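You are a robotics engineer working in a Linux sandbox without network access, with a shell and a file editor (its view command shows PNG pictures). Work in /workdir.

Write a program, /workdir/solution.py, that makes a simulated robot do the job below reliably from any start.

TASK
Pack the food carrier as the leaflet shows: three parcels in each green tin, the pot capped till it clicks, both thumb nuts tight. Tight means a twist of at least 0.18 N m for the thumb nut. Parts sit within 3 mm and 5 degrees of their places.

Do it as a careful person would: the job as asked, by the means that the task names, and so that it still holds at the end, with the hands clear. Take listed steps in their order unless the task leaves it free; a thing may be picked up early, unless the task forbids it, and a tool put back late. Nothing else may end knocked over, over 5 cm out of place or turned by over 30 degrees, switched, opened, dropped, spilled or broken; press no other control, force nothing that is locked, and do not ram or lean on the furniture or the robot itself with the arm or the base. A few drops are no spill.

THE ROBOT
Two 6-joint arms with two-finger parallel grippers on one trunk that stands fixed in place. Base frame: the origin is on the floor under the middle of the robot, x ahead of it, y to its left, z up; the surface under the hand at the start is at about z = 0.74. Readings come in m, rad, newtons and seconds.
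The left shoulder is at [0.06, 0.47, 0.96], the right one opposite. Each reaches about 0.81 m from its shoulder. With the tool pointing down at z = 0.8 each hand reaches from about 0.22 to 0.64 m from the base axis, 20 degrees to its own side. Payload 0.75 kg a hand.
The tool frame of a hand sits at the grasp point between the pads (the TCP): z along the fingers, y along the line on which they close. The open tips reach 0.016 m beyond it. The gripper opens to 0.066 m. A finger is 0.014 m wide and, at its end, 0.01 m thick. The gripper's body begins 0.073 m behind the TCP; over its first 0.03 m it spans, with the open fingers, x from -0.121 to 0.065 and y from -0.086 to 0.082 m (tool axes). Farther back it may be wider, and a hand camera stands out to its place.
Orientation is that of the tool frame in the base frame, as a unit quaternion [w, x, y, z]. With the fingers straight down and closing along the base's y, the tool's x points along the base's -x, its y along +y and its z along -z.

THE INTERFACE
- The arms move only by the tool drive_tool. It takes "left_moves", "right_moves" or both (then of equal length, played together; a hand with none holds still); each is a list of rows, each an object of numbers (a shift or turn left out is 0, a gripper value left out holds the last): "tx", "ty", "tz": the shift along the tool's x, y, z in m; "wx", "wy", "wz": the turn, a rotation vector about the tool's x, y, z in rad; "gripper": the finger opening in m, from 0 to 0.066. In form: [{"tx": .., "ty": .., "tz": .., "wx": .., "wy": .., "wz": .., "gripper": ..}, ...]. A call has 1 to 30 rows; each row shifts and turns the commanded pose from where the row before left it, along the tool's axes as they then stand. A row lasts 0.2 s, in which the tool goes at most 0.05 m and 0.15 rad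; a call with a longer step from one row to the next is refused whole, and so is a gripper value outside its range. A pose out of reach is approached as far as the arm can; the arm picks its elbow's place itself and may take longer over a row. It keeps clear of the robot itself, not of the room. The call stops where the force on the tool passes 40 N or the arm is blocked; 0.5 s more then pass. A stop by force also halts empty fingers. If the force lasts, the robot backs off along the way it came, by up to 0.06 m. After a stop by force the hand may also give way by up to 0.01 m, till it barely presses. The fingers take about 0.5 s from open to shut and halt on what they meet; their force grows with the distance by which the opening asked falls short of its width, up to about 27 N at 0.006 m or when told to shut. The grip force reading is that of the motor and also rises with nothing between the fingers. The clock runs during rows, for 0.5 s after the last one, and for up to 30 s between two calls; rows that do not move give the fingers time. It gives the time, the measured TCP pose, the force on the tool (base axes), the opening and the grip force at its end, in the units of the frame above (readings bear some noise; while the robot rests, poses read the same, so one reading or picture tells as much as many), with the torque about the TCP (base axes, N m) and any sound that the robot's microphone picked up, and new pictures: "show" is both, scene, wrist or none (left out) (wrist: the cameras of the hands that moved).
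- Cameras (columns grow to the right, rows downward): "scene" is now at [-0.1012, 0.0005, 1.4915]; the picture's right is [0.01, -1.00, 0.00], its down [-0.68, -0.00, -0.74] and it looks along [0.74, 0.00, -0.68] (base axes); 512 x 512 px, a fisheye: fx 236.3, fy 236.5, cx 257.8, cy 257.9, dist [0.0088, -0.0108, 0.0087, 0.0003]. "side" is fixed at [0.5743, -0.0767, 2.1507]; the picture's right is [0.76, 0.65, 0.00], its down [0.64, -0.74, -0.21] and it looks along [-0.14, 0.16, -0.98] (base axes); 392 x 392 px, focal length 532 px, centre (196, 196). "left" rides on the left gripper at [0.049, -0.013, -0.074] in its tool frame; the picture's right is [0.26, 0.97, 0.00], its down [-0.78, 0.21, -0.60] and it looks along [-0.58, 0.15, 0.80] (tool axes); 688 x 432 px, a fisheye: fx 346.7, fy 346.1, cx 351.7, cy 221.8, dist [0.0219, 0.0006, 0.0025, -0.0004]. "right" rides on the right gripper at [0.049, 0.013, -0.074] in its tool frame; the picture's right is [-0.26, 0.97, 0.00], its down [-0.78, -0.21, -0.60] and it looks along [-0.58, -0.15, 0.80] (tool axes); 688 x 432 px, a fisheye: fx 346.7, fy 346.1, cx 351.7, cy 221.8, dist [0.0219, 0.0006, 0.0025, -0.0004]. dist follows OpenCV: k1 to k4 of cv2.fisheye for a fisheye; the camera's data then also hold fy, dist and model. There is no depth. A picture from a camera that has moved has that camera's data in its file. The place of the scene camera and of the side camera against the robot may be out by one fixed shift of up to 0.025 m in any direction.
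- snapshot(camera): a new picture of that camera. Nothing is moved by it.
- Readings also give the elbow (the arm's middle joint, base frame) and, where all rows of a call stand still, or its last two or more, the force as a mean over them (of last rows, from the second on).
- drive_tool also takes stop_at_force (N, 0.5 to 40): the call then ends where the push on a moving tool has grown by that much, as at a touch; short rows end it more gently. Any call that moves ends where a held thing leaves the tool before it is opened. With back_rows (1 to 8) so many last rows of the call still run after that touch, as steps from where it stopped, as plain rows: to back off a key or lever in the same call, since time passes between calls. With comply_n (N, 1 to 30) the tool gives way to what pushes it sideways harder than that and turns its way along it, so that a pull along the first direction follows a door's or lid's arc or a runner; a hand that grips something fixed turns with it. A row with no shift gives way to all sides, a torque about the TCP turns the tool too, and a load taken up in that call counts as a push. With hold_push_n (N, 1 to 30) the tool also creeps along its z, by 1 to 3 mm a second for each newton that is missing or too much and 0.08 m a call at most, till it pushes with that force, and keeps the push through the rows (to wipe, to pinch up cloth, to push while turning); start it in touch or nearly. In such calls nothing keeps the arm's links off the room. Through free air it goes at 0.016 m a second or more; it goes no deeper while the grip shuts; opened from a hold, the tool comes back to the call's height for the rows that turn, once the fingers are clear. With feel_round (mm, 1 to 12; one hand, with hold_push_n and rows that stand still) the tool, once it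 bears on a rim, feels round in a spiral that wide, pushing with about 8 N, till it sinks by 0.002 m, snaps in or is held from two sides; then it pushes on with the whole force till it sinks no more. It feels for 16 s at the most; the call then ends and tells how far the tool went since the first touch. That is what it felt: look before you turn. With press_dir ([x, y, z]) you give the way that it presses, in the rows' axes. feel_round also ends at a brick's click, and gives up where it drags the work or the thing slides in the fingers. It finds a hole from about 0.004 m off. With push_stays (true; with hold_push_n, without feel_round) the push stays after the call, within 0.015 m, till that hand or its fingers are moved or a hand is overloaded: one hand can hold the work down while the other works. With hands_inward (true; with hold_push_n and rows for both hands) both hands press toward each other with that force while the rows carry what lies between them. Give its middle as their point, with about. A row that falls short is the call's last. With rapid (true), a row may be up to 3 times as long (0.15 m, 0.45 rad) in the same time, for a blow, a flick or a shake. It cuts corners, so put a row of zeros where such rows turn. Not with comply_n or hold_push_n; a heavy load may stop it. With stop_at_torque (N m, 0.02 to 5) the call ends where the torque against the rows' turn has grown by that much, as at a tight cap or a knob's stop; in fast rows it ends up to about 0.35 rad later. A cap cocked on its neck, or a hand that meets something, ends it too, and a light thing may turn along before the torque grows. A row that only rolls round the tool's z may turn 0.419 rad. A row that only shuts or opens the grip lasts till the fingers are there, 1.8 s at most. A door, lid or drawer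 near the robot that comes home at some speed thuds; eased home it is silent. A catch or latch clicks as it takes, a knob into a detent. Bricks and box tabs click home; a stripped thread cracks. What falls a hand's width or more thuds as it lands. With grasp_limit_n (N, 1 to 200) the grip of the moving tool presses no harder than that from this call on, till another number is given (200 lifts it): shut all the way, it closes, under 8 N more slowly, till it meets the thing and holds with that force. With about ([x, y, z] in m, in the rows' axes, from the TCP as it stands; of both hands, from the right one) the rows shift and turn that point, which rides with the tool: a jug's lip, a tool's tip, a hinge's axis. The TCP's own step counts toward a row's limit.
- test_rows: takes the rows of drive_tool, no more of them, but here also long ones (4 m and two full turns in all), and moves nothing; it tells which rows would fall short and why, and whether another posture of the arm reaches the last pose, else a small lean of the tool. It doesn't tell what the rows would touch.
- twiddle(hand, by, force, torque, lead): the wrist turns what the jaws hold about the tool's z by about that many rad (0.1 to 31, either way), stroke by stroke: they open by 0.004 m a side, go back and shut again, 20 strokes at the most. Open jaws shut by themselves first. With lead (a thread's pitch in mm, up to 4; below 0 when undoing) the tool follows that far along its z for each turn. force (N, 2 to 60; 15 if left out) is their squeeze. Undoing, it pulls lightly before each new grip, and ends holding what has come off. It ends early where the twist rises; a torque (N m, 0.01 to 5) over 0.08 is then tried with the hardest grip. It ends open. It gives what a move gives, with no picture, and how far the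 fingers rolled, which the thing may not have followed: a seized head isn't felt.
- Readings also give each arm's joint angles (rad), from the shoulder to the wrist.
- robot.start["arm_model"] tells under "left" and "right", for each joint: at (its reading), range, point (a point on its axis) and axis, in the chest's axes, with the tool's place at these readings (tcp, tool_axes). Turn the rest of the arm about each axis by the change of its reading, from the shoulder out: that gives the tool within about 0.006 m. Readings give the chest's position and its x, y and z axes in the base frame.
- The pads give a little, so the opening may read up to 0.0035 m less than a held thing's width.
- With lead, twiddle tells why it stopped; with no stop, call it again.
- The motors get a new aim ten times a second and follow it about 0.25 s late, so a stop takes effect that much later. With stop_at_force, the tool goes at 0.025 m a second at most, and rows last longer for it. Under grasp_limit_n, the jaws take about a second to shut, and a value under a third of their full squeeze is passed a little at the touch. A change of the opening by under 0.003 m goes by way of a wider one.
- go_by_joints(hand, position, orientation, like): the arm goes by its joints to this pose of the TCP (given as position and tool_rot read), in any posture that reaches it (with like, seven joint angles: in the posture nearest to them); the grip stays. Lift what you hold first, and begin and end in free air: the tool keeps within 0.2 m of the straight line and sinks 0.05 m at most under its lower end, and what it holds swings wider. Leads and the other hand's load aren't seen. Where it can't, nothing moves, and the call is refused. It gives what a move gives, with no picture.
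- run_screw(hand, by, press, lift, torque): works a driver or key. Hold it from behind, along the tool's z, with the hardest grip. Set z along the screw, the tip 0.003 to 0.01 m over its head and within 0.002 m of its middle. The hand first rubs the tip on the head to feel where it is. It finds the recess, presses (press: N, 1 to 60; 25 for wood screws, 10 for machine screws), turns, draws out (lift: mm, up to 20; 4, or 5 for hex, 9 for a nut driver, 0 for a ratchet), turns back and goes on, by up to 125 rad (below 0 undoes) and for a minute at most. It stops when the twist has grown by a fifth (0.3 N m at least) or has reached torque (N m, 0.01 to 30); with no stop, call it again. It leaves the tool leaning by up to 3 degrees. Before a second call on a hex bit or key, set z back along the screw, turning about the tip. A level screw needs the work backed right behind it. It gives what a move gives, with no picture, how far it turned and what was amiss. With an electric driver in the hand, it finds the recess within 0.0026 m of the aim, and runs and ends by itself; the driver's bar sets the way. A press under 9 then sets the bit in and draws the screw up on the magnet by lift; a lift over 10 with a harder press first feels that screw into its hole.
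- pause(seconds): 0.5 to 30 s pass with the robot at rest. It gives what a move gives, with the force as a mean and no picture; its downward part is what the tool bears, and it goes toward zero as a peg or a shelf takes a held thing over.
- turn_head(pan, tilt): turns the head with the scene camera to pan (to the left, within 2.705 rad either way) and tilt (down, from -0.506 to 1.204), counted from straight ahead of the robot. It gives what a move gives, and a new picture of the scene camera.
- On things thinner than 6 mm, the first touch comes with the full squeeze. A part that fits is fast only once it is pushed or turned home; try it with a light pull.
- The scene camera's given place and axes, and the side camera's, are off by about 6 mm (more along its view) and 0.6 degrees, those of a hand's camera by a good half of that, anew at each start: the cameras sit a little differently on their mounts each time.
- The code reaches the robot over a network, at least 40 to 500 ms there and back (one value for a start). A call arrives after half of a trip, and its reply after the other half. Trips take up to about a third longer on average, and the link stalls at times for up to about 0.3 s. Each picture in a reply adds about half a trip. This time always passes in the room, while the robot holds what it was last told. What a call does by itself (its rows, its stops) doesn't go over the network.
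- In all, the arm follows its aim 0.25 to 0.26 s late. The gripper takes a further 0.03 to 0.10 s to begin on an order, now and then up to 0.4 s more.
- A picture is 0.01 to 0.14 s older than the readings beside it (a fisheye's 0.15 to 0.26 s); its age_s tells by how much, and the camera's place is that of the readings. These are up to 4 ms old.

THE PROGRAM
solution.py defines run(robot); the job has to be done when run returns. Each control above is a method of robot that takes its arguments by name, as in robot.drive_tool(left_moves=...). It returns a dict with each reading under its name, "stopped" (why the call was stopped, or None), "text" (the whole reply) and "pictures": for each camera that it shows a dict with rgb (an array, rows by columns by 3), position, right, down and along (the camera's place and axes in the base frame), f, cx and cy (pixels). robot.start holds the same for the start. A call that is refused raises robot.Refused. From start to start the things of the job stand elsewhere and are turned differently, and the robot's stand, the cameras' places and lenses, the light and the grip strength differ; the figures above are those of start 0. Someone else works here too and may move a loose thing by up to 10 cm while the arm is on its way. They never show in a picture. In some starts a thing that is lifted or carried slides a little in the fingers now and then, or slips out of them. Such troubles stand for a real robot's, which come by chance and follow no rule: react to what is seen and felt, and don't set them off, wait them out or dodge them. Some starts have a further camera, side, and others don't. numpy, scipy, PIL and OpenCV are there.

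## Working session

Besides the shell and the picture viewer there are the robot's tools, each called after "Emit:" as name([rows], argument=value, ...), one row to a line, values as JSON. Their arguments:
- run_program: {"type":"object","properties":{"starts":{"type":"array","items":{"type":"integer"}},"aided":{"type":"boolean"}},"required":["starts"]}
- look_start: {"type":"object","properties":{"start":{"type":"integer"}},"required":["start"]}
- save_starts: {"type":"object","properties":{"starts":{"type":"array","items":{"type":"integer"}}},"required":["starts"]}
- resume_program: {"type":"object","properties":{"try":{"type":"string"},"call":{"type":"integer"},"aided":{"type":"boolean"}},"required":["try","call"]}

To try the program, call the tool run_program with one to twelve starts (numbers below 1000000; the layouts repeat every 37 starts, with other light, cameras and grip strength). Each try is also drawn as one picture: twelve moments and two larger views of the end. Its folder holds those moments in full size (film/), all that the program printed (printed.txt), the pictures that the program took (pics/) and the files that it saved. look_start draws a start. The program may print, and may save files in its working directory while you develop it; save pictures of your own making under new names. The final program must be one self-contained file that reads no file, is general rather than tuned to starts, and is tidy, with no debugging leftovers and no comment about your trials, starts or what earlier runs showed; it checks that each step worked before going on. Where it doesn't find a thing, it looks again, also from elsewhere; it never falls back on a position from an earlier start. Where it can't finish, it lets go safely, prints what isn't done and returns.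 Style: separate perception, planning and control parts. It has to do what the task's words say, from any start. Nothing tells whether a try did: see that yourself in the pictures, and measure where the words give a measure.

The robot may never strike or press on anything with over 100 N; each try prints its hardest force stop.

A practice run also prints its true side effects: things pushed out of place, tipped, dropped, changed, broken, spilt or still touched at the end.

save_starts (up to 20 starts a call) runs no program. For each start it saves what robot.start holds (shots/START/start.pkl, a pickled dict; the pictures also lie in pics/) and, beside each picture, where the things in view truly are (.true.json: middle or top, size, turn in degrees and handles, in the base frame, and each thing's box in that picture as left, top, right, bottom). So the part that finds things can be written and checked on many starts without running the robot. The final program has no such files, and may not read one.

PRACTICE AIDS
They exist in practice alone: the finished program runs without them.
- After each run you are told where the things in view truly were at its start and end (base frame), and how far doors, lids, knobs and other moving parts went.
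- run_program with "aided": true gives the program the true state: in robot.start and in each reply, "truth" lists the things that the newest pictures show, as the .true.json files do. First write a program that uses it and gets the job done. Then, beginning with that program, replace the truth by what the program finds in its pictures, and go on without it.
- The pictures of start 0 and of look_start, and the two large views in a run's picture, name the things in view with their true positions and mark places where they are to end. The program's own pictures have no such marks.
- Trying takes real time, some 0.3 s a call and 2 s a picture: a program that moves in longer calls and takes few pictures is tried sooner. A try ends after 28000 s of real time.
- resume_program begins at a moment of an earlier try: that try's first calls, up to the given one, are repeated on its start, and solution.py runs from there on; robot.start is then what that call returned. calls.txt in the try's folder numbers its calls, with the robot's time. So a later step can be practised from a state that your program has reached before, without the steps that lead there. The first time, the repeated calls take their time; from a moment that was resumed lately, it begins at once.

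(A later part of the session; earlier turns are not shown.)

View /workdir/runs/033_start257/film.png

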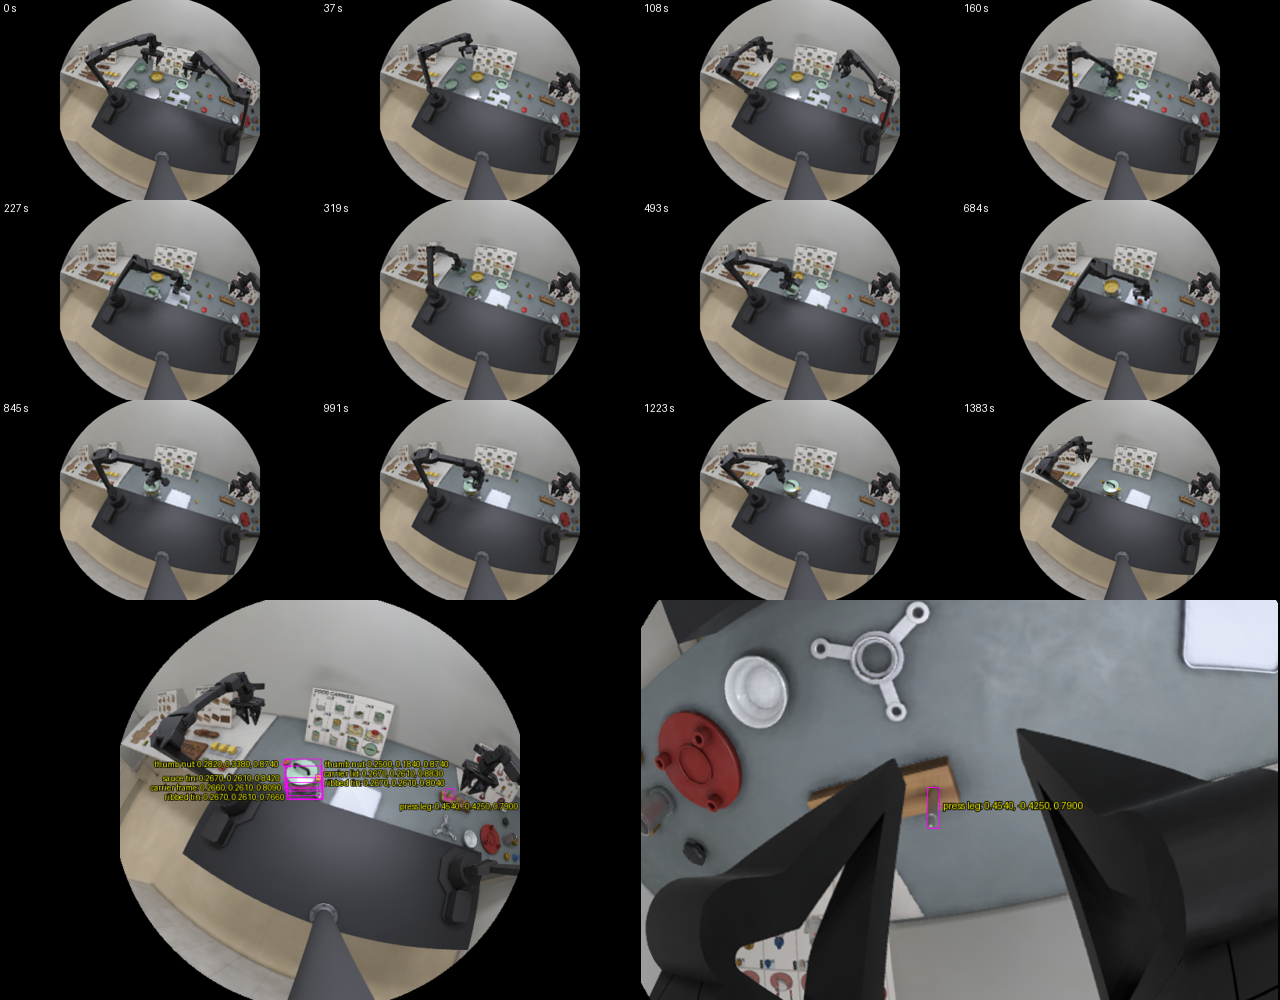

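```bash
cd /workdir; cat src/c_pictures.py src/d_outlines.py
```

```text
# ======================================================================================
# Perception: pictures
# ======================================================================================

class Lens:
    """A fisheye lens."""

    def __init__(self, data):
        self.focal = np.array([data['f'], data.get('fy', data['f'])])
        self.centre = np.array([data['cx'], data['cy']])
        self.dist = np.array(data['dist'], float)
        self.size = np.array(data['rgb'].shape[1::-1])

    @property
    def all_rays(self):
        coarse = self.rays(np.stack(np.meshgrid(*(np.arange(3.5, n, 8) for n in self.size)), -1))
        return cv2.resize(coarse, tuple(self.size))

    def stretch(self, angle):
        (k1, k2, k3, k4), square = self.dist, angle * angle
        return 1 + square * (k1 + square * (k2 + square * (k3 + square * k4)))

    def pixels(self, points):
        radius = np.hypot(points[..., 0], points[..., 1]) + 1e-12
        angle = np.minimum(np.arctan2(radius, points[..., 2]), 1.6)
        return self.centre + self.focal * points[..., :2] * (angle * self.stretch(angle) / radius)[..., None]

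    def rays(self, pixels):
        flat = (pixels - self.centre) / self.focal
        radius = angle = np.linalg.norm(flat, axis=-1, keepdims=True) + 1e-12
        for _ in range(5):
            angle = radius / self.stretch(angle)
        return np.concatenate([flat * np.sin(angle) / radius, np.cos(angle)], -1)


class HandCamera:
    """The camera on one hand, with all that has to be learnt before its pictures can be measured."""

    def __init__(self, chain, data, joints):
        self.chain, self.lens = chain, Lens(data)
        axes = Rotation.from_matrix(np.array([data['right'], data['down'], data['along']]).T).as_matrix()
        self.mount = Estimate(inverse(chain.forward(joints)[0]) @ pose(data['position'], axes), [3 * MM] * 3 + [0.35 * DEG] * 3)
        self.table_colours = []


class Picture:
    """A hand camera's picture, in colours balanced so that the table is a neutral grey of 1."""

    CHANNELS = {'bright': (1 / 3, 1 / 3, 1 / 3), 'dark': (-1 / 3, -1 / 3, -1 / 3), 'navy': (0, -1, 1), 'not navy': (0, 1, -1),
                'leaf': (0.6, 0.4, -1), 'brass': (0.7, 0.35, -1), 'brassy': (0.7, 0.35, -1), 'red': (1, -1.5, 0.5), 'not blue': (0, 0, -1)}

    def __init__(self, camera, rgb, joints, opening):
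        self.camera, self.lens, self.joints, self.opening = camera, camera.lens, joints, opening
        self.wobble = Estimate(pose(), [0.25 * MM] * 3 + [0.05 * DEG] * 3)
        self._arm_state = (None, None)
        self.rgb = np.ascontiguousarray(rgb)
        self.white = self._table_colour()
        self.blocked = self._black_things()

    def _table_colour(self):
        """The commonest colour where the table should be. The exposure comes from this picture, the cast from the camera's first ones."""
        grid = np.stack(np.meshgrid(*(np.arange(0, n, 6) for n in self.lens.size)), -1).reshape(-1, 2)
        spots, colours = self.on_plane(grid, TABLE_Z), self.rgb[grid[:, 1], grid[:, 0]] + 1.0
        likely = (spots[:, 0] > 0.2) & (spots[:, 0] < 0.7) & (np.abs(spots[:, 1]) < 0.6) & (colours.mean(1) > 60)
        known = self.camera.table_colours
        if likely.sum() > 300:
            logs = np.log(colours[likely])
            mode = np.median(logs, 0)
            for width in (0.08, 0.05, 0.03, 0.03):
                off = logs - mode
                closeness = np.exp(-off.var(1) / width ** 2 - (off.mean(1) / 0.25) ** 2) + 1e-12
                mode = closeness @ logs / closeness.sum()
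            known.append(np.exp(mode))
            usual = np.median(known[:7], 0)
            return usual * np.clip(known[-1].mean() / usual.mean(), 0.75, 1.3)
        return np.median(known[:7], 0) if known else np.full(3, 128.0)

    def _black_things(self):
        """Where the fingers hide what lies behind them."""
        colour = self.colours(1.5)
        top, low = colour.max(2), colour.min(2)
        rays = self.lens.all_rays @ self.camera.mount.pose[:3, :3].T
        black = ((top < 0.5) & (top - low < 0.05 + 0.15 * top) & (rays[..., 0] < -0.39 * rays[..., 2])).astype(np.uint8)
        black = cv2.morphologyEx(black, cv2.MORPH_OPEN, np.ones((5, 5), np.uint8))
        black[[0, -1]] = black[:, [0, -1]] = 1
        return cv2.dilate(black, np.ones((7, 7), np.uint8)) > 0

    def colours(self, blur=0.7):
        return cv2.GaussianBlur(self.rgb.astype(np.float32), (0, 0), blur) / self.white.astype(np.float32)

    def arm_state(self):
        """The tool's true pose and the arm's Jacobian."""
        chain = self.camera.chain
        key = chain.offsets.angles.tobytes() + chain.base.pose.tobytes()
        if self._arm_state[0] != key:
            self._arm_state = (key, chain.true_forward(self.joints))
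        return self._arm_state[1]

    @property
    def tool(self):
        return nudged(self.arm_state()[0], self.wobble.error())

    @property
    def eye(self):
        return self.tool @ self.camera.mount.pose

    def project(self, points):
        return self.lens.pixels(apply(inverse(self.eye), points))

    def size_of(self, length, point):
        """How many pixels a length spans at this point."""
        return length * self.lens.focal[0] / np.linalg.norm(point - self.eye[:3, 3])

    def looks_down_on(self, point):
        way = point - self.eye[:3, 3]
        return np.hypot(way[0], way[1]) < -1.5 * way[2]

    def on_plane(self, pixels, z):
        eye = self.eye
        rays = self.lens.rays(np.asarray(pixels, float)) @ eye[:3, :3].T
        return eye[:3, 3] + rays * ((z - eye[2, 3]) / np.minimum(rays[..., 2:], -1e-3))

    def sample(self, pixels):
        """Balanced colours at these pixels, and whether each can be seen."""
        colours = cv2.remap(self.rgb, pixels.astype(np.float32), None, cv2.INTER_LINEAR) / self.white
        return np.minimum(colours, 255 / self.white.max()), self.clear(pixels)

    def hide(self, points):
        """Marks what lies behind the body that these points span as hidden."""
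        hull = cv2.convexHull(np.rint(self.project(points)).astype(np.int32))
        mask = cv2.fillConvexPoly(np.zeros(self.blocked.shape, np.uint8), hull, 1)
        self.blocked = self.blocked | (cv2.dilate(mask, np.ones((7, 7), np.uint8)) > 0)

    def clear(self, pixels):
        spots = np.clip(np.rint(pixels), 0, self.lens.size - 1).astype(int)
        return ~self.blocked[spots[..., 1], spots[..., 0]]


# ======================================================================================
# Perception: the outlines that the parts show to a camera
# ======================================================================================

@dataclass
class Curve:
    """An edge of a part. Seen from the camera, the channel is higher on the left of the tangents."""
    name: str
    points: np.ndarray
    tangents: np.ndarray
    channel: str
    contrast: float
    reach: float = 1.0

    def only(self, keep):
        return Curve(self.name, self.points[keep], self.tangents[keep], self.channel, self.contrast, self.reach)


def circle(radius, z, count, x=0.0):
    angles = (np.arange(count) + 0.5) * 2 * np.pi / count
    return heading(angles) * radius + (x, 0, z), heading(angles + np.pi / 2)


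def segment(start, end, count):
    return np.linspace(start, end, count), np.tile(unit(np.subtract(end, start)), (count, 1))


def joined(*pieces):
    return tuple(np.vstack(part) for part in zip(*pieces))


def flanks(points, tangents, radius, eye):
    """The two outlines of a tube: the one on its right, and the one on its left, which runs backward."""
    side = unit(np.cross(tangents, eye - points)) * radius
    return (points + side, tangents), (points - side, -tangents)


def silhouette(cloud, eye, count):
    """The outline of a convex body that is given by points on it."""
    ahead = unit(cloud.mean(0) - eye)
    right = unit(np.cross(ahead, (0.3, 1.0, 0.0)))
    rays = cloud - eye
    flat = rays @ np.array([right, np.cross(right, ahead)]).T / (rays @ ahead)[:, None]
    order = cv2.convexHull((flat * 1000).astype(np.float32), returnPoints=False)[:, 0]
    order = np.r_[order, order[0]]
    way = np.r_[0, np.cumsum(np.linalg.norm(np.diff(flat[order], axis=0), axis=1))]

    def along(shares):
        return np.stack([np.interp(shares % 1 * way[-1], way, cloud[order, c]) for c in range(3)], -1)

    shares = np.arange(count) / count
    return along(shares), unit(along(shares + 0.3 / count) - along(shares - 0.3 / count))


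def hidden_by_drum(points, eye, radius, top, x=0.0):
    """Whether an upright cylinder with this top stands between the points and the eye."""
    shares = np.clip((top - points[:, 2]) / (eye[2] - points[:, 2]), 0, 1)
    way = points[:, None] + (eye - points)[:, None] * (shares[:, None] * np.linspace(0.2, 1, 8))[..., None]
    return (np.hypot(way[..., 0] - x, way[..., 1]) < radius).any(1) & (shares > 0)


def rim_curves(eye, radius, z, thickness):
    """The two edges of a rolled navy rim, which the picture's blur widens."""
    outer, inner = flanks(*circle(radius, z, 90), np.hypot(thickness, 0.0035 * np.linalg.norm(eye)), eye)
    return [Curve('rim', *inner, 'navy', 0.12), Curve('rim outside', *outer, 'navy', 0.08, 2.5 * MM)]


def ear_curves(eye, z, rim_r, rim_z):
    curves = []
    for x in (-S.rod_x, S.rod_x):
        points, tangents = circle(S.hole_r, z, 14, x)
        for curve in (Curve('ear', *circle(S.ear_r, z, 28, x), 'bright', 0.1, 3 * MM), Curve('hole', points, -tangents, 'bright', 0.1, 2 * MM)):
            free = np.abs(curve.points[:, 0]) > S.rod_x - 5.5 * MM
            curves.append(curve.only(free & ~hidden_by_drum(curve.points, eye, rim_r + 1.5 * MM, rim_z)))
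    return curves


def tin_outline(eye):
    return rim_curves(eye, S.bead_r, S.bead_z, S.bead_t) + ear_curves(eye, S.ear_z, S.bead_r + S.bead_t, S.bead_z + S.bead_t)


def ribbed_tin_outline(eye):
    """Seen from the side, each rib shows a dark flank below its bright crest."""
    curves, side = tin_outline(eye), np.sign(eye[1])
    if abs(eye[1]) > 0.45 * eye[2]:
        for y in (-S.rib_y, S.rib_y):
            edge = y + side * S.rib_half
            curves.append(Curve('rib', *segment((50 * MM * side, edge, S.rib_z), (-50 * MM * side, edge, S.rib_z), 30), 'bright', 0.12, 3 * MM))
    return curves


def lid_outline(eye):
    bar = flanks(*segment((-25 * MM, 0, S.handle_z), (25 * MM, 0, S.handle_z), 25), S.handle_r, eye)
    return [*rim_curves(eye, S.lid_bead_r, S.lid_bead_z, S.lid_bead_t), Curve('handle', *joined(*bar), 'dark', 0.25),
            *ear_curves(eye, S.lid_ear_z, S.lid_bead_r + S.lid_bead_t, S.lid_bead_z + S.lid_bead_t)]


def frame_outline(eye):
    plate = Curve('rim', *circle(S.plate_r, S.plate_z, 90), 'bright', 0.1)
    curves = [plate.only(np.abs(plate.points[:, 1]) > S.tab_y + 3 * MM)]
    near, far, y, z = S.plate_r + 3 * MM, S.tab_x, S.tab_y, S.plate_z
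    tab = joined(segment((near, -y, z), (far - 2 * MM, -y, z), 7), segment((far, 2 * MM - y, z), (far, y - 2 * MM, z), 7),
                 segment((far - 2 * MM, y, z), (near, y, z), 7))
    for side in (-1, 1):
        curves.append(Curve('tab', *(part * (side, side, 1) for part in tab), 'bright', 0.1, 4 * MM))
        curves.append(Curve('tip', *circle(S.tip_r, S.rod_z, 14, side * S.rod_x), 'bright', 0.15, 2 * MM))
    return curves


def drum_outline(eye, radius, foot, top, count=60):
    return silhouette(np.vstack([circle(radius, z, 72)[0] for z in (foot, top)]), eye, count)


def in_line_with_drum(points, eye, radius, foot, top):
    """Whether the lines of sight through these points pass through a small upright cylinder."""
    x, y, z = np.moveaxis(points[:, None] + unit(points - eye)[:, None] * np.arange(-25, 26)[:, None] * MM, -1, 0)
    return ((np.hypot(x, y) < radius) & (z > foot) & (z < top)).any(1)


def nut_outline(eye):
    """A knurled disc on a narrow hub. From above, the bright top also stands out against the darker flank on the near side."""
    disc, hub, facing = (S.nut_r, S.nut_foot, S.nut_z), (S.hub_r, S.hub_foot, S.nut_foot), unit(eye - UP * S.nut_foot)[2]
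    rim, (points, tangents) = Curve('rim', *drum_outline(eye, *disc), 'brassy', 0.2), circle(S.bore_r, S.nut_z if facing > 0 else S.hub_foot, 16)
    bore = [Curve('bore', points, -np.sign(facing) * tangents, 'bright', 0.2, 2 * MM)] if abs(facing) > 0.3 else []
    if facing > 0.4:
        top = Curve('top', *circle(S.nut_r, S.nut_z, 48), 'brass', 0.15, 2 * MM)
        return [rim, top.only(dot(unit(top.points * (1, 1, 0)), unit(eye - top.points)) > 0.2), *bore]
    neck = Curve('rim', *drum_outline(eye, *hub, 36), 'brassy', 0.2)
    return [rim.only(~in_line_with_drum(rim.points, eye, *hub)), neck.only(~in_line_with_drum(neck.points, eye, *disc)), *bore]


def cap_outline(eye):
    return [Curve('rim', *drum_outline(eye, S.cap_r, S.cap_foot, S.cap_z), 'red', 0.3)]


def pot_outline(eye):
    """The inner edge of the pot's pale rim."""
    return [Curve('rim', *circle(S.mouth_r, S.pot_z, 60), 'not blue', 0.15)]


def parcel_outline(eye):
    """A parcel is a pillow: full in the middle, thinner at its ends."""
    along, angle = np.meshgrid(np.sin(np.linspace(-1, 1, 11) * np.pi / 2), (np.arange(16) + 0.5) * np.pi / 8)
    across = np.sign(np.cos(angle)) * (S.parcel_y - S.parcel_round) + S.parcel_round * np.cos(angle)
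    cloud = np.stack([along * S.parcel_x, across, (S.parcel_z - S.parcel_slope * along ** 4) * (1 + np.sin(angle)) / 2], -1)
    return [Curve('rim', *silhouette(cloud.reshape(-1, 3), eye, 64), 'leaf', 0.16)]


# One finger's tip edge and the two edges that run back from it, in the tool's axes with y counted from the pad.
FINGER_EDGES = np.array([(13.9, 14.1, -12.0), (8.9, 0.1, 15.9), (-1.2, -0.1, 15.2), (-17.7, 4.4, -30.0)]) * MM


def finger_outline(opening):
    corners = FINGER_EDGES + (0, opening / 2, 0)
    points, tangents = joined(*(segment(a + (b - a) * margin, b - (b - a) * margin, 10)
                                for a, b, margin in zip(corners, corners[1:], (0.08, 0.22, 0.08))))
    mirror = np.array([1, -1, 1])
    return [Curve('finger', *joined((points, tangents), (points * mirror, -tangents * mirror)), 'dark', 0.25)]
```

```bash
cd /workdir; cat src/e_fit.py src/f_detect.py
```

```text
# ======================================================================================
# Perception: fitting outlines to pictures
# ======================================================================================

ON_TABLE = np.array([30 * MM, 30 * MM, 0.3 * MM, 0.1 * DEG, 0.1 * DEG, 30 * DEG])
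ON_TABLE_OR_TRAY = np.array([30 * MM, 30 * MM, 3 * MM, 0.1 * DEG, 0.1 * DEG, 30 * DEG])
ROUGHLY_ON_TABLE = np.array([30 * MM, 30 * MM, 20 * MM, 4 * DEG, 4 * DEG, 30 * DEG])


class Thing(Estimate):
    """A part, and where it is believed to be."""

    def __init__(self, kind, expected, spread=ON_TABLE):
        super().__init__(expected, spread)
        self.kind = kind

    @property
    def position(self):
        return self.pose[:3, 3]

    def curves(self, picture, names=None):
        eye = apply(inverse(self.pose), picture.eye[:3, 3])
        return [c for c in self.kind.outline(eye) if len(c.points) and (names is None or c.name in names)]


class Group(Estimate):
    """Things that move as one, about a pivot."""

    def __init__(self, things, pivot, spread):
        super().__init__(pose(pivot), spread)
        self.members = [(thing, inverse(self.pose) @ thing.pose) for thing in things]

    def move(self, step):
        super().move(step)
        for thing, offset in self.members:
            thing.pose = self.pose @ offset


def edge_profiles(picture, placed, curve, steps):
    """The fall of the curve's channel across it, at these steps along its normals in the picture."""
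    spots = picture.project(apply(placed, curve.points))
    ahead = unit(picture.project(apply(placed, curve.points + curve.tangents * 0.1 * MM)) - spots)
    normals = ahead[:, ::-1] * (-1, 1)
    wide = np.r_[steps[0] - 1, steps[0] - 0.5, steps, steps[-1] + 0.5, steps[-1] + 1]
    colours, clear = picture.sample(spots[:, None] + normals[:, None] * wide[None, :, None])
    values = colours @ np.array(Picture.CHANNELS[curve.channel])
    if curve.channel in ('red', 'leaf', 'brassy'):
        values /= colours.mean(-1) + 0.15
    if curve.channel == 'leaf':
        values = np.maximum(values, 0)
    if curve.channel == 'dark':
        return spots, normals, (values[:, :-4] - values[:, 4:]) * (values[:, :-4] > -0.6) / (0.5 - values[:, :-4])
    return spots, normals, np.where(clear[:, 2:-2], values[:, :-4] - values[:, 4:], np.nan)


class Sighting:
    """The edges of a thing as one picture shows them. Without a thing, those of the camera's own fingers."""

    EDGE_NOISE, EDGE_BIAS = 0.6, 0.3

    def __init__(self, picture, thing=None, names=None, group=None):
        self.picture, self.thing, self.names, self.group = picture, thing, names, group

    @property
    def placed(self):
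        return self.thing.pose if self.thing else self.picture.tool

    def measure(self, reach):
        """Looks for each edge up to so many pixels from where it should be."""
        picture, placed = self.picture, self.placed
        curves = self.thing.curves(picture, self.names) if self.thing else finger_outline(picture.opening)
        found = []
        for group, curve in enumerate(curves):
            span = min(reach, max(2.0, picture.size_of(curve.reach, apply(placed, curve.points[0]))))
            steps = np.arange(-np.ceil(span) - 1, np.ceil(span) + 1.1, 0.5)
            spots, normals, falls = edge_profiles(picture, placed, curve, steps)
            rows, visible = np.arange(len(spots)), np.isfinite(falls[:, len(steps) // 2])
            best = 2 + np.argmax(np.nan_to_num(falls * (1 - 0.4 * (steps / (span + 1)) ** 2))[:, 2:-2], 1)
            around = np.stack([falls[rows, best + k] for k in (-2, 0, 2)])
            low, peak, high = np.nan_to_num(around)
            good = np.isfinite(around).all(0) & (peak > curve.contrast / 2) & (peak >= low) & (peak >= high)
            offsets = steps[best] + np.clip((high - low) / (2 * (2 * peak - low - high) + 1e-9), -0.5, 0.5)
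            weights = good * np.clip(peak / curve.contrast, 0, 1) ** 2
            found.append((curve.points, spots + normals * offsets[:, None], normals, weights, visible,
                          np.full(len(rows), group), np.full(len(rows), curve.name)))
        self.points, self.spots, self.normals, self.weights, self.visible, self.groups, self.labels = (np.concatenate(f) for f in zip(*found))

    def misses(self):
        """How many pixels each edge should lie outside of where it was seen."""
        return ((self.picture.project(apply(self.placed, self.points)) - self.spots) * self.normals).sum(1)

    def support(self, *names, within=1.5):
        """The share of these edges that fit, among all of them and among those in view."""
        chosen = np.isin(self.labels, names or ('rim',))
        fitting = (chosen & (self.weights > 0.25) & (np.abs(self.misses()) < within)).sum()
        return fitting / max(chosen.sum(), 1), fitting / max((chosen & self.visible).sum(), 1)

    def quality(self):
        """The share of all edges that fit, with the close fits counting most."""
        return np.mean((self.weights > 0.25) * np.exp(-(self.misses() / 1.5) ** 2))

    def verdict(self):
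        """1 if the picture shows the thing where it is believed to be, -1 if it shows that it isn't there, else 0."""
        self.measure(3)
        of_all, of_visible = self.support(within=2.0)
        if of_all > 0.4 and of_visible > 0.65:
            return 1
        return -1 if of_visible < 0.35 and self.visible[self.labels == 'rim'].mean() > 0.6 else 0

    def equations(self, tolerance):
        """The normal equations for a step of the thing; each curve may look a little fat or thin as a whole."""
        picture, placed = self.picture, self.placed
        points = apply(placed, self.points)
        pixels = picture.project(points[:, None] + np.eye(4, 3) * 1e-5)
        slopes = ((pixels[:, :3] - pixels[:, 3:]) * self.normals[:, None]).sum(2) / 1e-5
        misses = ((pixels[:, 3] - self.spots) * self.normals).sum(1)
        weights = self.weights / (1 + (misses / tolerance) ** 2) ** 2 / (self.EDGE_NOISE * max(1, tolerance / 2)) ** 2
        rows = np.c_[slopes, np.cross(points - placed[:3, 3], slopes), misses]
        normal = rows.T @ (rows * weights[:, None])
        for group in np.unique(self.groups):
            share = weights * (self.groups == group)
            normal -= np.outer(share @ rows, share @ rows) / (share.sum() + self.EDGE_BIAS ** -2)
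        return normal[:6, :6], normal[:6, 6]

    def links(self):
        """For each estimate that matters here, the step of the thing that would look like its own step."""
        picture, origin = self.picture, self.placed[:3, 3]
        tool, jacobian = picture.arm_state()

        def seen_from(pivot):
            matrix = -np.eye(6)
            matrix[:3, 3:] = np.cross(np.eye(3), origin - pivot)
            return matrix

        links = [(picture.camera.mount, seen_from(picture.eye[:3, 3]) @ np.kron(np.eye(2), tool[:3, :3]))]
        if self.thing:
            at_tool = seen_from(tool[:3, 3])
            chain = picture.camera.chain
            links += [(self.thing, np.eye(6)), (picture.wobble, at_tool), (chain.offsets, at_tool @ jacobian), (chain.base, seen_from(chain.shoulder))]
        if self.group:
            links.append((self.group, -seen_from(self.group.pose[:3, 3])))
        return links


def adjust(sightings, free, tolerance, rounds=3):
    """Moves the free estimates so that the measured edges fit. Returns their remaining uncertainty."""
    place = {id(estimate): slice(6 * k, 6 * k + 6) for k, estimate in enumerate(free)}
    trust = np.concatenate([estimate.spread for estimate in free]) ** -2.0
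    for _ in range(rounds):
        matrix, slope = np.diag(trust), trust * np.concatenate([estimate.error() for estimate in free])
        for sighting in sightings:
            normal, pull = sighting.equations(tolerance)
            links = [(place[id(estimate)], link) for estimate, link in sighting.links() if id(estimate) in place]
            for rows, left in links:
                slope[rows] += left.T @ pull
                for columns, right in links:
                    matrix[rows, columns] += left.T @ normal @ right
        step = -np.linalg.solve(matrix, slope)
        for estimate in free:
            estimate.move(step[place[id(estimate)]])
    return np.sqrt(np.diag(np.linalg.inv(matrix))).reshape(-1, 6)


def fit(sightings, free, reaches=(10, 5, 3, 3)):
    """Measures and adjusts in turn, looking less and less far."""
    for reach in reaches:
        for sighting in sightings:
            sighting.measure(reach)
        doubt = adjust(sightings, free, max(1.2, reach * 0.6) if reach > 3 else 1.2)
    return doubt


def find_yaw(thing, pictures):
    """Turns a round thing to where its ears or tabs show best. Returns how well they stand out."""
    angles = np.arange(0, np.pi, 2 * DEG)
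    scores, counts = np.zeros(len(angles)), np.zeros(len(angles))
    for picture in pictures:
        eye = picture.eye[:3, 3]
        for k, angle in enumerate(angles):
            placed = thing.pose @ upright(0, 0, 0, angle)
            curves = [c for c in thing.kind.outline(apply(inverse(placed), eye)) if c.name in thing.kind.yaw_marks]
            merged = Curve('', *joined(*((c.points, c.tangents) for c in curves)), 'bright', 0.1)
            falls = edge_profiles(picture, placed, merged, np.arange(-1, 1.1, 0.5))[2].mean(1)
            scores[k] += np.nansum(np.tanh(falls / merged.contrast))
            counts[k] += np.isfinite(falls).sum()
    scores /= counts + 20
    thing.pose = thing.expected = thing.pose @ upright(0, 0, 0, angles[np.argmax(scores)])
    return scores.max()


# ======================================================================================
# Perception: finding the parts
# ======================================================================================

def shades(colours):
    """Brightness, and how red against green and how yellow against blue a colour is."""
    red, green, blue = np.moveaxis(colours, -1, 0)
    bright = (red + green + blue) / 3 + 1e-3
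    return bright, (red - green) / bright, ((red + green) / 2 - blue) / bright


def is_mint(bright, red, yellow):
    return (red < -0.04) & (yellow > -0.02) & (yellow < 0.25) & (bright > 0.45) & (bright < 1.3)


def is_pale_mint(bright, red, yellow):
    return (red < -0.025) & (yellow > -0.02) & (yellow < 0.2) & (bright > 1.12)


def is_golden(bright, red, yellow):
    return (yellow > 0.3) & (red > 0.0) & (red < 0.7 * yellow)


def is_brass(bright, red, yellow):
    return (yellow > np.where(bright > 1.3, 0.13, 0.4)) & (red > -0.03) & (red < 0.66 * yellow)


def is_steel(bright, red, yellow):
    return ((bright > 1.3) | (red > 0.025)) & (bright > 0.7) & (red > -0.02) & (red < 0.12) & (np.abs(yellow) < 0.16)


def is_leaf(bright, red, yellow):
    return (yellow > 0.19) & (red < 0.03) & (red > -0.6 * yellow) & (bright > 0.17)


def is_red(bright, red, yellow):
    return (red > 0.14) & (yellow < red)


@dataclass(frozen=True)
class Kind:
    """A kind of part. From above it shows as a patch of its colour, of this half length and width, at this height."""
    name: str
    outline: object
    has_colour: object
    half_size: tuple
    level: float
    height: float
    yaw_marks: tuple = ()

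    @property
    def spread(self):
        return ON_TABLE if self.yaw_marks else ON_TABLE_OR_TRAY


EARS = ('ear', 'hole')
FRAME = Kind('frame', frame_outline, is_steel, (70 * MM,), 3 * MM, 138 * MM, ('tab',))
GREEN_TIN = Kind('green tin', ribbed_tin_outline, is_mint, (63.5 * MM,), 36 * MM, 38 * MM, EARS)
SAUCE_TIN = Kind('yellow tin', tin_outline, is_golden, (63.5 * MM,), 36 * MM, 38 * MM, EARS)
LID = Kind('lid', lid_outline, is_pale_mint, (63 * MM,), 8 * MM, 44 * MM, EARS)
PARCEL = Kind('parcel', parcel_outline, is_leaf, (33 * MM, 15.5 * MM), 10 * MM, 17 * MM)
POT = Kind('pot', pot_outline, is_red, (22 * MM,), 24 * MM, 26 * MM)
CAP = Kind('cap', cap_outline, is_red, (28 * MM,), 8 * MM, 10 * MM)
NUT = Kind('thumb nut', nut_outline, is_brass, (14 * MM,), 12 * MM, 16 * MM)
TINS = (GREEN_TIN, SAUCE_TIN)
ROUND_PARTS = (FRAME, *TINS, LID)
KINDS = ROUND_PARTS + (PARCEL, POT, CAP, NUT)

WORK_AREA = np.array([(0.12, -0.6), (0.82, 0.8)])


class PlanView:
    """A picture as a camera in the same place would take it looking straight down."""

    WIDEST, CELL = 1.5, 1 / 110

    def __init__(self, picture):
        self.eye = picture.eye[:3, 3]
        x, y = np.mgrid[-self.WIDEST:self.WIDEST:self.CELL, -self.WIDEST:self.WIDEST:self.CELL].astype(np.float32)
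        self.rays = np.stack([x, y, 0 * x - 1], -1)
        colours, clear = picture.sample(picture.project(self.eye + self.rays))
        spots = self.spots(TABLE_Z)[..., :2]
        self.clear = clear & (np.hypot(x, y) < self.WIDEST) & (spots > WORK_AREA[0]).all(2) & (spots < WORK_AREA[1]).all(2)
        self.shades = shades(colours.astype(np.float32))

    def spots(self, z):
        return self.eye + self.rays * (self.eye[2] - z)

    def kernels(self, kind, z, yaw):
        """Masks for the inner margin of a kind's patch and for the band round it."""
        cell = self.CELL * (self.eye[2] - z)
        cells = int((max(kind.half_size) + 10 * MM) / cell)
        x, y = np.mgrid[-cells:cells + 1, -cells:cells + 1] * cell
        if len(kind.half_size) == 1:
            outside = np.hypot(x, y) - kind.half_size[0]
        else:
            along, across = x * np.cos(yaw) + y * np.sin(yaw), y * np.cos(yaw) - x * np.sin(yaw)
            outside = np.maximum(np.abs(along) - kind.half_size[0], np.abs(across) - kind.half_size[1])
        masks = (outside < -1 * MM) & (outside > -15 * MM), (outside > 1 * MM) & (outside < 7 * MM)
        return [(mask / mask.sum()).astype(np.float32) for mask in masks]

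    def patches(self, kind, foot=TABLE_Z, least=0.5):
        """The poses at which a patch of this kind's colour and shape shows, best first."""
        z = foot + kind.level
        coloured = kind.has_colour(*self.shades) & self.clear
        if coloured.sum() < 20:
            return []
        layers = np.array([coloured, self.clear], np.float32)
        yaws = [0.0] if len(kind.half_size) == 1 else np.arange(0, np.pi, 15 * DEG)
        scores = []
        for yaw in yaws:
            inner, band = (fftconvolve(layers, kernel[None], 'same', axes=(1, 2)) for kernel in self.kernels(kind, z, yaw))
            scores.append(inner[0] / np.maximum(inner[1], 0.6) - band[0] / np.maximum(band[1], 0.3))
        best, spots, found = np.max(scores, 0), self.spots(z), []
        while best.max() > least and len(found) < 10:
            cell = np.unravel_index(np.argmax(best), best.shape)
            found.append(upright(*spots[cell][:2], foot, yaws[int(np.argmax([score[cell] for score in scores]))]))
            best[np.linalg.norm(spots - spots[cell], axis=2) < 1.8 * min(kind.half_size)] = 0
        return found


def detect(picture, kinds, spread=None, foot=TABLE_Z):
    """Sightings of all things of these kinds whose outline fits the picture."""
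    view, found = PlanView(picture), []
    for kind in kinds:
        for guess in view.patches(kind, foot):
            sighting = Sighting(picture, Thing(kind, guess, ON_TABLE if spread is None else spread), ('rim',))
            fit([sighting], [sighting.thing], (12, 8, 5, 3) if kind.yaw_marks else (6, 4, 3))
            of_all, of_visible = sighting.support(within=1.5 if kind.yaw_marks else 2.5)
            if of_all > 0.45 and of_visible > 0.65:
                sighting.middle = picture.project(sighting.thing.position + UP * kind.level)
                found.append(sighting)
    return found
```

```bash
cd /workdir; cat src/g_chart.py src/g_ground.py src/g_track.py
```

```text
# ======================================================================================
# Perception: the survey, which calibrates the arms and lists the parts
# ======================================================================================

def middle_of(sighting):
    return sighting.picture.on_plane(sighting.middle, TABLE_Z + sighting.thing.kind.level)


def attach(members):
    """Makes these sightings show one and the same thing, which lies where they see it."""
    first = members[0].thing
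    thing = Thing(first.kind, upright(*np.mean([middle_of(m) for m in members], 0)[:2], TABLE_Z, yaw_of(first.pose)), first.kind.spread)
    for member in members:
        if abs(wrapped(yaw_of(member.thing.pose) - yaw_of(thing.pose))) > np.pi / 2:
            member.points = member.points * (-1, -1, 1)
        member.thing = thing


def regrouped(sightings, gate):
    """Groups of those sightings that show a thing of one kind at one spot."""
    groups = []
    for sighting in sightings:
        near = [group for group in groups if group[0].thing.kind is sighting.thing.kind
                and flat_distance(middle_of(group[0]), middle_of(sighting)) < gate]
        if near:
            near[0].append(sighting)
        else:
            groups.append([sighting])
    for group in groups:
        attach(group)
    return groups


def arm_estimates(cameras):
    return [estimate for camera in cameras for estimate in (camera.chain.offsets, camera.chain.base)]


def best_pairing(sightings, groups, farthest):
    """Pairs new sightings with known things, by the small shift and turn of the picture that pairs the most."""
    if not sightings or not groups:
        return {}
    new, known = np.array([middle_of(s) for s in sightings]), np.array([group[0].thing.position for group in groups])
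    alike = np.array([[s.thing.kind is group[0].thing.kind for group in groups] for s in sightings])
    best, pairs = 0.0, {}
    for i, j in zip(*np.nonzero(alike & (flat_distance(new[:, None], known) < farthest))):
        for yaw in np.arange(-9, 10, 3) * DEG:
            moved = (new - new[i]) @ turn(UP * yaw).T + known[j]
            gaps = np.where(alike, flat_distance(moved[:, None], known), 1.0) / (10 * MM + 0.06 * flat_distance(new, new[i]))[:, None]
            score = np.maximum(1 - gaps.min(1) ** 2, 0).sum() - flat_distance(new[i], known[j]) / (80 * MM) - abs(yaw)
            if score > best:
                best, pairs = score, {k: int(gaps[k].argmin()) for k in range(len(new)) if gaps[k].min() < 1}
    return pairs


class Survey:
    """Pictures of the untouched table. Things that show in several of them tell where the cameras truly were.

    The sightings of one thing make a group. Each arm is calibrated by itself before its groups are joined to the other's.
    """

    def __init__(self, cameras):
        self.cameras, self.pictures, self.fingers = cameras, [], []
        self.groups = {camera: [] for camera in cameras}

    def add(self, picture):
        self.pictures.append(picture)
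        self.fingers.append(Sighting(picture))
        own = [sighting for sighting in self.fingers if sighting.picture.camera is picture.camera]
        fit(own, [picture.camera.mount], (40, 30, 20, 10, 5, 3))
        found = [[sighting] for sighting in detect(picture, KINDS, ROUGHLY_ON_TABLE)]
        self.groups[picture.camera] = self._joined(self.groups[picture.camera], found, 70 * MM)

    def _joined(self, known, new, farthest):
        pairs = best_pairing([group[0] for group in new], known, farthest)
        groups = [group + sum((new[k] for k in pairs if pairs[k] == j), []) for j, group in enumerate(known)]
        groups += [group for k, group in enumerate(new) if k not in pairs]
        self._calibrate(groups, (20, 6, 2))
        return regrouped(sum(groups, []), 10 * MM)

    def _calibrate(self, groups, tolerances):
        for group in groups:
            attach(group)
        shared = [group for group in groups if len(group) > 1 or group[0].thing.kind in ROUND_PARTS]
        sightings = sum(shared, [])
        cameras = [camera for camera in self.cameras if any(sighting.picture.camera is camera for sighting in sightings)]
        for tolerance in tolerances if sightings else ():
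            adjust(sightings, [group[0].thing for group in shared] + arm_estimates(cameras), tolerance)

    def _judged(self, groups):
        """The things that hold when they are checked against all pictures, and the sightings that bear them out."""
        judged = []
        for group in groups:
            thing = group[0].thing
            fit(group, [thing], (6, 4, 3))
            sightings = [Sighting(picture, thing, ('rim',)) for picture in self.pictures if picture.looks_down_on(thing.position)]
            verdicts = [sighting.verdict() for sighting in sightings]
            votes = sum(verdicts) + len({sighting.picture for sighting in group}) / 2
            judged.append((votes, thing, [sighting for sighting, verdict in zip(sightings, verdicts) if verdict > 0]))
        things, sightings = [], []
        for votes, thing, showing in sorted(judged, key=lambda entry: -entry[0]):
            if votes > 2 and all(flat_distance(thing.position, other.position) > 0.8 * (min(thing.kind.half_size) + min(other.kind.half_size))
                                 for other in things):
                thing.votes = votes  #dev
                things.append(thing)
                sightings += showing
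        return things, sightings

    def _refine(self, things, sightings):
        free = things + arm_estimates(self.cameras) + [camera.mount for camera in self.cameras] + [picture.wobble for picture in self.pictures]
        fit(sightings + self.fingers, free, (4, 3))

    def settle(self):
        """Joins what both arms have seen, refines everything together and returns the things that hold, the surest first."""
        groups = self._joined(*self.groups.values(), 45 * MM)
        self._calibrate(groups, (4, 2))
        self.all = groups  #dev
        for _ in range(2):
            things, sightings = self._judged(groups)
            self._refine(things, sightings)
        for thing in things:
            if thing.kind.yaw_marks:
                find_yaw(thing, [sighting.picture for sighting in sightings if sighting.thing is thing])
        self._refine(things, [Sighting(s.picture, s.thing, None if s.thing.kind.yaw_marks else s.names) for s in sightings])
        return things


# ======================================================================================
# Perception: the bare table, the tray and the leaflet
# ======================================================================================

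class Ground:
    """Where the table is bare, and where the tray and the leaflet stand."""

    CELL = 4 * MM

    def __init__(self, pictures, things):
        (left, near), (right, far) = WORK_AREA
        x, y = np.mgrid[left:right:self.CELL, near:far:self.CELL]
        self.spots = np.stack([x, y, 0 * x + TABLE_Z], -1)
        bare, seen = np.zeros((2,) + x.shape)
        for picture in pictures:
            colours, clear = picture.sample(picture.project(self.spots))
            way = self.spots - picture.eye[:3, 3]
            weight = clear * np.clip(2 + np.hypot(way[..., 0], way[..., 1]) / way[..., 2], 0, 1)
            bright, red, yellow = shades(colours)
            bare += weight * ((bright > 0.6) & (bright < min(1.25, 245 / picture.white.max())) & (np.abs(red) < 0.05) & (np.abs(yellow) < 0.08))
            seen += weight
        self.bare = bare / (seen + 0.05)
        self.leaflet = self._match(self._leaflet_pattern, np.arange(-6, 7, 2) * DEG)
        self.tray = self._match(self._tray_pattern, np.arange(0, 180, 3) * DEG)
        self.flat = self._flat_ground(things)

    @staticmethod
    def _leaflet_pattern(x, y):
        beside = np.abs(y) - LEAFLET_HALF_WIDTH
        before = (x < 0) & (x > -16 * MM) & (beside < 0)
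        flanks = (x > 0) & (x < 40 * MM) & (beside > 0) & (beside < 24 * MM)
        return (x > 0) & (x < 40 * MM) & (beside < 0), before / before.sum() + flanks / flanks.sum()

    @staticmethod
    def _tray_pattern(x, y):
        outside = np.maximum(np.abs(x) - TRAY_HALF_SIZE[0], np.abs(y) - TRAY_HALF_SIZE[1])
        return (outside < 0) & (outside > -20 * MM), (outside > 0) & (outside < 12 * MM)

    def _match(self, pattern, yaws):
        """The pose at which a pattern's inside is covered and its outside is bare."""
        x, y = np.mgrid[-60:61, -60:61] * -self.CELL
        best = (-np.inf, None)
        for yaw in yaws:
            inside, outside = pattern(x * np.cos(yaw) + y * np.sin(yaw), y * np.cos(yaw) - x * np.sin(yaw))
            score = fftconvolve(self.bare, outside / outside.sum() - inside / inside.sum(), 'same')
            if score.max() > best[0]:
                best = (score.max(), upright(*self.spots.reshape(-1, 3)[score.argmax()], yaw))
        self.scores = getattr(self, 'scores', []) + [round(float(best[0]), 2)]  #dev
        return best[1]

    def behind_leaflet(self, points):
        x, y, _ = np.moveaxis(apply(inverse(self.leaflet), points), -1, 0)
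        return (x > 0) & (np.abs(y) < LEAFLET_HALF_WIDTH + 0.4 * np.maximum(x - 40 * MM, 0))

    def inside_tray(self, points):
        """How far these points lie within the tray's outer edge."""
        return (TRAY_HALF_SIZE - np.abs(apply(inverse(self.tray), points)[..., :2])).min(-1)

    def level(self, points):
        return np.where(self.inside_tray(points) > 0, TRAY_FLOOR_Z, TABLE_Z)

    def _flat_ground(self, things):
        """Where there is nothing but the table or the tray's floor, once these things are out of the way."""
        flat = self.bare > 0.4
        for thing in things:
            flat |= flat_distance(self.spots, thing.position) < max(thing.kind.half_size) + 0.5 * min(thing.kind.height, 40 * MM) + 8 * MM
        inside = self.inside_tray(self.spots)
        flat = ((flat & (inside < -4 * MM)) | (inside > 12 * MM)) & ~self.behind_leaflet(self.spots)
        return cv2.medianBlur(flat.astype(np.uint8), 3)

    def is_flat(self, points):
        cells = np.rint((points[..., :2] - WORK_AREA[0]) / self.CELL).astype(int).clip(0, np.array(self.flat.shape) - 1)
        return self.flat[cells[..., 0], cells[..., 1]] > 0

    def free_spots(self, radius):
        """Spots with so much flat ground round them."""
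        roomy = cv2.distanceTransform(np.pad(self.flat, 1), cv2.DIST_L2, 5)[1:-1, 1:-1] * self.CELL > radius
        spots = self.spots[::3, ::3][roomy[::3, ::3]]
        spots[:, 2] = self.level(spots)
        return spots


# ======================================================================================
# Perception: following the parts
# ======================================================================================

NEEDED = {FRAME: 1, GREEN_TIN: 2, SAUCE_TIN: 1, LID: 1, PARCEL: 6, POT: 1, CAP: 1, NUT: 2}


def spread_of(shift, lift, tilt, yaw):
    """How far a thing may be from where it is expected: shifts in mm, turns in degrees."""
    return np.array([shift * MM, shift * MM, lift * MM, tilt * DEG, tilt * DEG, yaw * DEG])


def refit(picture, things, spread, pivot=None, shown=None, reaches=(12, 6, 3, 3), least=0.4, rough=()):
    """Fits things that move as one to a picture of the shown ones. Returns how well the first of those fits; at 0, nothing has changed."""
    shown = shown or things
    group = Group(things, shown[0].position if pivot is None else pivot, spread)
    if rough:
        fit([Sighting(picture, shown[0], ('rim', 'rim outside'), group)], [group], rough)
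    sightings = [Sighting(picture, thing, ('tip',) if thing.kind is FRAME and k else None, group) for k, thing in enumerate(shown)]
    fit(sightings, [group], reaches)
    of_all, of_visible = sightings[0].support(within=max(2.5, picture.size_of(1.2 * MM, shown[0].position)))
    note_fit(*sightings)  #dev
    note('  fit', shown[0].kind.name, md(group.error()), 'support', of_all, of_visible)  #dev
    if of_all > least and of_visible > 0.5:
        return sightings[0].quality()
    group.move(difference(group.expected, group.pose))
    return 0.0


# Ever larger ways in which a held thing may have slid, each with the pixels over which its edges are first sought.
SLIDES = [(spread_of(0.5, 0.5, 0.4, 0.5), ()), (spread_of(1, 1.5, 0.5, 3), (16, 8)), (spread_of(1, 2, 4, 4), (24, 12, 6)),
          (spread_of(3, 6, 12, 12), (60, 40, 24, 12, 6))]


def refit_held(picture, thing, pad):
    """Fits a thing that is held at the pad to a picture. A larger slide is believed only if it fits clearly better."""
    expected, best = thing.pose, 0.0
    for spread, rough in SLIDES:
        trial = Thing(thing.kind, expected)
        quality = refit(picture, [trial], spread, pad, reaches=(5, 3, 3), least=0.12, rough=rough)
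        note('    slide', float(quality))  #dev
        if quality > 1.2 * best:
            thing.pose, best = trial.pose, quality
    return best > 0


def posture(tilt, height):
    """The pose of a nut that is tilted so far, with its middle at this height over the origin."""
    return pose(UP * height, turn((0, tilt, 0))) @ pose(-NUT_MIDDLE)


NUT_MIDDLE = UP * NUT.height / 2
STANDING, LEANING, LYING, OVERTURNED = (posture(tilt * DEG, height * MM) for tilt, height in ((0, 8), (38, 10.5), (90, 12.5), (180, 8)))


def is_toppled(thing):
    return thing.kind is NUT and thing.pose[2, 2] < np.cos(25 * DEG)


def fallen_nut(pictures, spot):
    """The nut at this spot on the ground, in the posture that fits the pictures best, and how well it does."""
    best = (-1.0, None)
    TRIALS.clear()  #dev
    for rest, yaws in ((STANDING, 1), (OVERTURNED, 1), (LEANING, 12), (LYING, 12)):
        for yaw in np.arange(yaws) * 2 * np.pi / yaws:
            nut, qualities = Thing(NUT, upright(*spot, yaw) @ rest), []
            for picture in pictures:
                group = Group([nut], apply(nut.pose, NUT_MIDDLE), spread_of(5, 0.5, 0.2, 15))
                sighting = Sighting(picture, nut, group=group)
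                fit([sighting], [group], (16, 8, 4, 3, 3))
                qualities.append(sighting.quality())
            TRIALS.append((np.mean(qualities), np.arccos(rest[2, 2]) / DEG, yaw_of(nut.pose @ inverse(rest)) / DEG, qualities))  #dev
            best = max(best, (np.mean(qualities), nut), key=lambda entry: entry[0])
    note('postures', {round(t[1]): round(float(t[0]), 2) for t in sorted(TRIALS, key=lambda t: t[0])})  #dev
    return best


TRIALS = []  #dev


class Scene:
    """What is known of the table: the ground, the loose parts, and the carrier, which is the frame with all that is packed."""

    def __init__(self):
        self.ground, self.loose, self.carrier = None, [], []

    @property
    def things(self):
        return self.loose + self.carrier

    @property
    def frame(self):
        return self.carrier[0]

    @property
    def tiers(self):
        return [thing for thing in self.carrier if thing.kind in ROUND_PARTS]

    @property
    def next_tier_height(self):
        return FIRST_TIER_Z + TIER_HEIGHT * (len(self.tiers) - 1)

    def chart(self, survey):
        things = survey.settle()
        self.ground = Ground(survey.pictures, things)
        note('found', [(t.kind.name, t.votes) for t in things])  #dev
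        for kind, count in NEEDED.items():
            self.loose += [thing for thing in things if thing.kind is kind and not self.ground.behind_leaflet(thing.position)][:count]
        for thing in self.loose:
            if thing.kind not in ROUND_PARTS:
                thing.pose = at_height(thing.pose, self.ground.level(thing.position))

    def pack(self, thing):
        self.loose.remove(thing)
        self.carrier.append(thing)

    def is_at_rod(self, point):
        return self.tiers[-1].kind is LID and flat_distance(point, apply(self.frame.pose, RODS)).min() < 12 * MM

    def level(self, kind, point):
        """The height at which a thing of this kind would lie at this spot."""
        if self.carrier:
            foot, top = self.frame.position[2], self.carrier[-1]
            if kind in ROUND_PARTS and flat_distance(point, self.frame.position) < 20 * MM:
                return foot + self.next_tier_height
            if kind is NUT and self.is_at_rod(point):
                return foot + (NUT_SEAT_Z + NUT_START_Z) / 2
            if kind is CAP and top.kind is POT and flat_distance(point, top.position) < 25 * MM:
                return top.position[2] + CAP_SEAT_Z
        floors = [thing.position[2] + (S.lid_top_z if thing.kind is LID else TIN_FLOOR_Z) for thing in self.things
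                  if thing.kind in ROUND_PARTS and kind not in ROUND_PARTS and flat_distance(point, thing.position) < S.bead_r]
        return max([TABLE_Z if kind in ROUND_PARTS else float(self.ground.level(point)), *floors])

    def is_new(self, thing):
        alike = [other for other in self.things if other.kind is thing.kind or {other.kind, thing.kind} == {POT, CAP} and other in self.loose]
        return all(np.linalg.norm(other.position - thing.position) > 15 * MM for other in alike) and not self.ground.behind_leaflet(thing.position)

    def discover(self, picture, kind, near):
        """The unknown thing of this kind that the picture shows nearest to a point, or None."""
        found, fallen = [], []
        for foot in {TABLE_Z, self.level(kind, near)}:
            for sighting in detect(picture, [kind], ROUGHLY_ON_TABLE, foot):
                level = self.level(kind, picture.on_plane(sighting.middle, sighting.thing.position[2] + kind.level))
                found.append(Thing(kind, upright(*picture.on_plane(sighting.middle, level + kind.level)[:2], level, yaw_of(sighting.thing.pose))))
            if kind is NUT:
                fallen += [Thing(NUT, at_height(guess, self.level(NUT, guess[:3, 3]))) for guess in PlanView(picture).patches(NUT, foot, 0.35)]
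        for thing in sorted(filter(self.is_new, found), key=lambda thing: flat_distance(thing.position, near)):
            if kind.yaw_marks:
                find_yaw(thing, [picture])
            if refit(picture, [thing], spread_of(3, 0.5, 0.2, 5), reaches=(6, 3, 3)):
                return thing
        for thing in sorted(filter(self.is_new, fallen), key=lambda thing: flat_distance(thing.position, near))[:2]:
            quality, nut = fallen_nut([picture], thing.position)
            if quality > 0.6:
                return nut
        return None

    def has_moved(self, picture):
        """Whether a picture that shows a part of the carrier proves that it has gone. Else its pose is refined."""
        shown = self.tiers[-1:] + self.tiers[:-1][:1]
        if refit(picture, self.carrier, spread_of(1, 0.1, 0.01, 0.01), shown=shown, least=0.08, reaches=(6, 3, 3)):
            return False
        sighting = Sighting(picture, shown[0], ('rim',))
        sighting.measure(4)
        return sighting.visible.mean() > 0.3 and sighting.support(within=3)[1] < 0.25

    def follow_carrier(self, picture):
        """Whether the picture shows the carrier from above. Its pose is brought up to date."""
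        covers = [thing for thing in self.loose if thing.kind in ROUND_PARTS and flat_distance(thing.position, self.frame.position) < 20 * MM]
        things, tiers = self.carrier + covers, self.tiers + covers
        top, shown = tiers[-1], tiers[-1:] + tiers[:-1][:1]
        if refit(picture, things, spread_of(3, 0.1, 0.02, 2), shown=shown):
            return True
        for sighting in detect(picture, [top.kind], foot=top.position[2]):
            if flat_distance(sighting.thing.position, top.position) < 0.12:
                find_yaw(sighting.thing, [picture])
                turned = wrapped(yaw_of(sighting.thing.pose) - yaw_of(top.pose), np.pi)
                Group(things, top.position, None).move(np.r_[(sighting.thing.position - top.position)[:2], 0, 0, 0, turned])
                return refit(picture, things, spread_of(3, 0.1, 0.02, 2), shown=shown)
        return False

    def follow_rods(self, picture):
        """Corrects the carrier's pose by the tips of its rods alone."""
        group = Group(self.carrier, self.frame.position, spread_of(1, 0.1, 0.01, 0.7))
        sighting = Sighting(picture, self.frame, ('tip',), group)
        fit([sighting], [group], (4, 3, 3))
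        note_fit(sighting)  #dev
        note('  rods', md(group.error()), sighting.support('tip'))  #dev
```

```bash
cd /workdir; for r in 024 025 026 027 031 033; do echo run $r $(ls -d runs/${r}_* | wc -l); grep -h TROUBLE runs/${r}_*/notes.txt | sed 's/^ *[0-9]* TROUBLE//' | sort | uniq -c | sort -rn; done 2>/dev/null; python3 -m pyflakes --version
```

```text
run 024 4
      3  the thumb nut does not get tight
      2  the parcel is out of reach
      1  the thumb nut is not where it was
      1  the pot has slipped out of the fingers
      1  the parcel is not where it was
      1  the parcel has slipped out of the fingers
run 025 6
      2  something is in the way of the left hand
      1  the parcel is not where it was
      1  the parcel has turned in the fingers
      1  the parcel has slipped out of the fingers
      1  the left arm stopped in row 9 (left hand): the force on the tool passed its limit at 40 N (the readings are from after the stop); the commanded pose is now the measured one
      1  the left arm stopped in row 7 (left hand): the force on the tool passed its limit at 46 N (the readings are from after the stop); the commanded pose is now the measured one
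      1  the carrier is not where it was
run 026 10
      5  the pot is not where it was
      5  the parcel is out of reach
      2  the thumb nut is not where it was
      2  the thumb nut has slipped out of the fingers
      2  the thumb nut did not go onto its rod
      2  the parcel is not where it was
      2  the parcel has slipped out of the fingers
      1  the yellow tin does not go over the rods
      1  the pot has slipped out of the fingers
      1  the left arm fell short
      1  the green tin has slipped out of the fingers
      1  the carrier is not where it was
      1  something is in the way of the right hand
run 027 12
run 031 10
     21  the left arm cannot go there
     14  the parcel is out of reach
      7  the right arm cannot go there
      2  the parcel is not where it was
      2  the green tin has slipped out of the fingers
      1  the thumb nut is out of reach
      1  the parcel has slipped out of the fingers
run 033 6
      2  the parcel is not where it was
python3.13: No module named pyflakes
```

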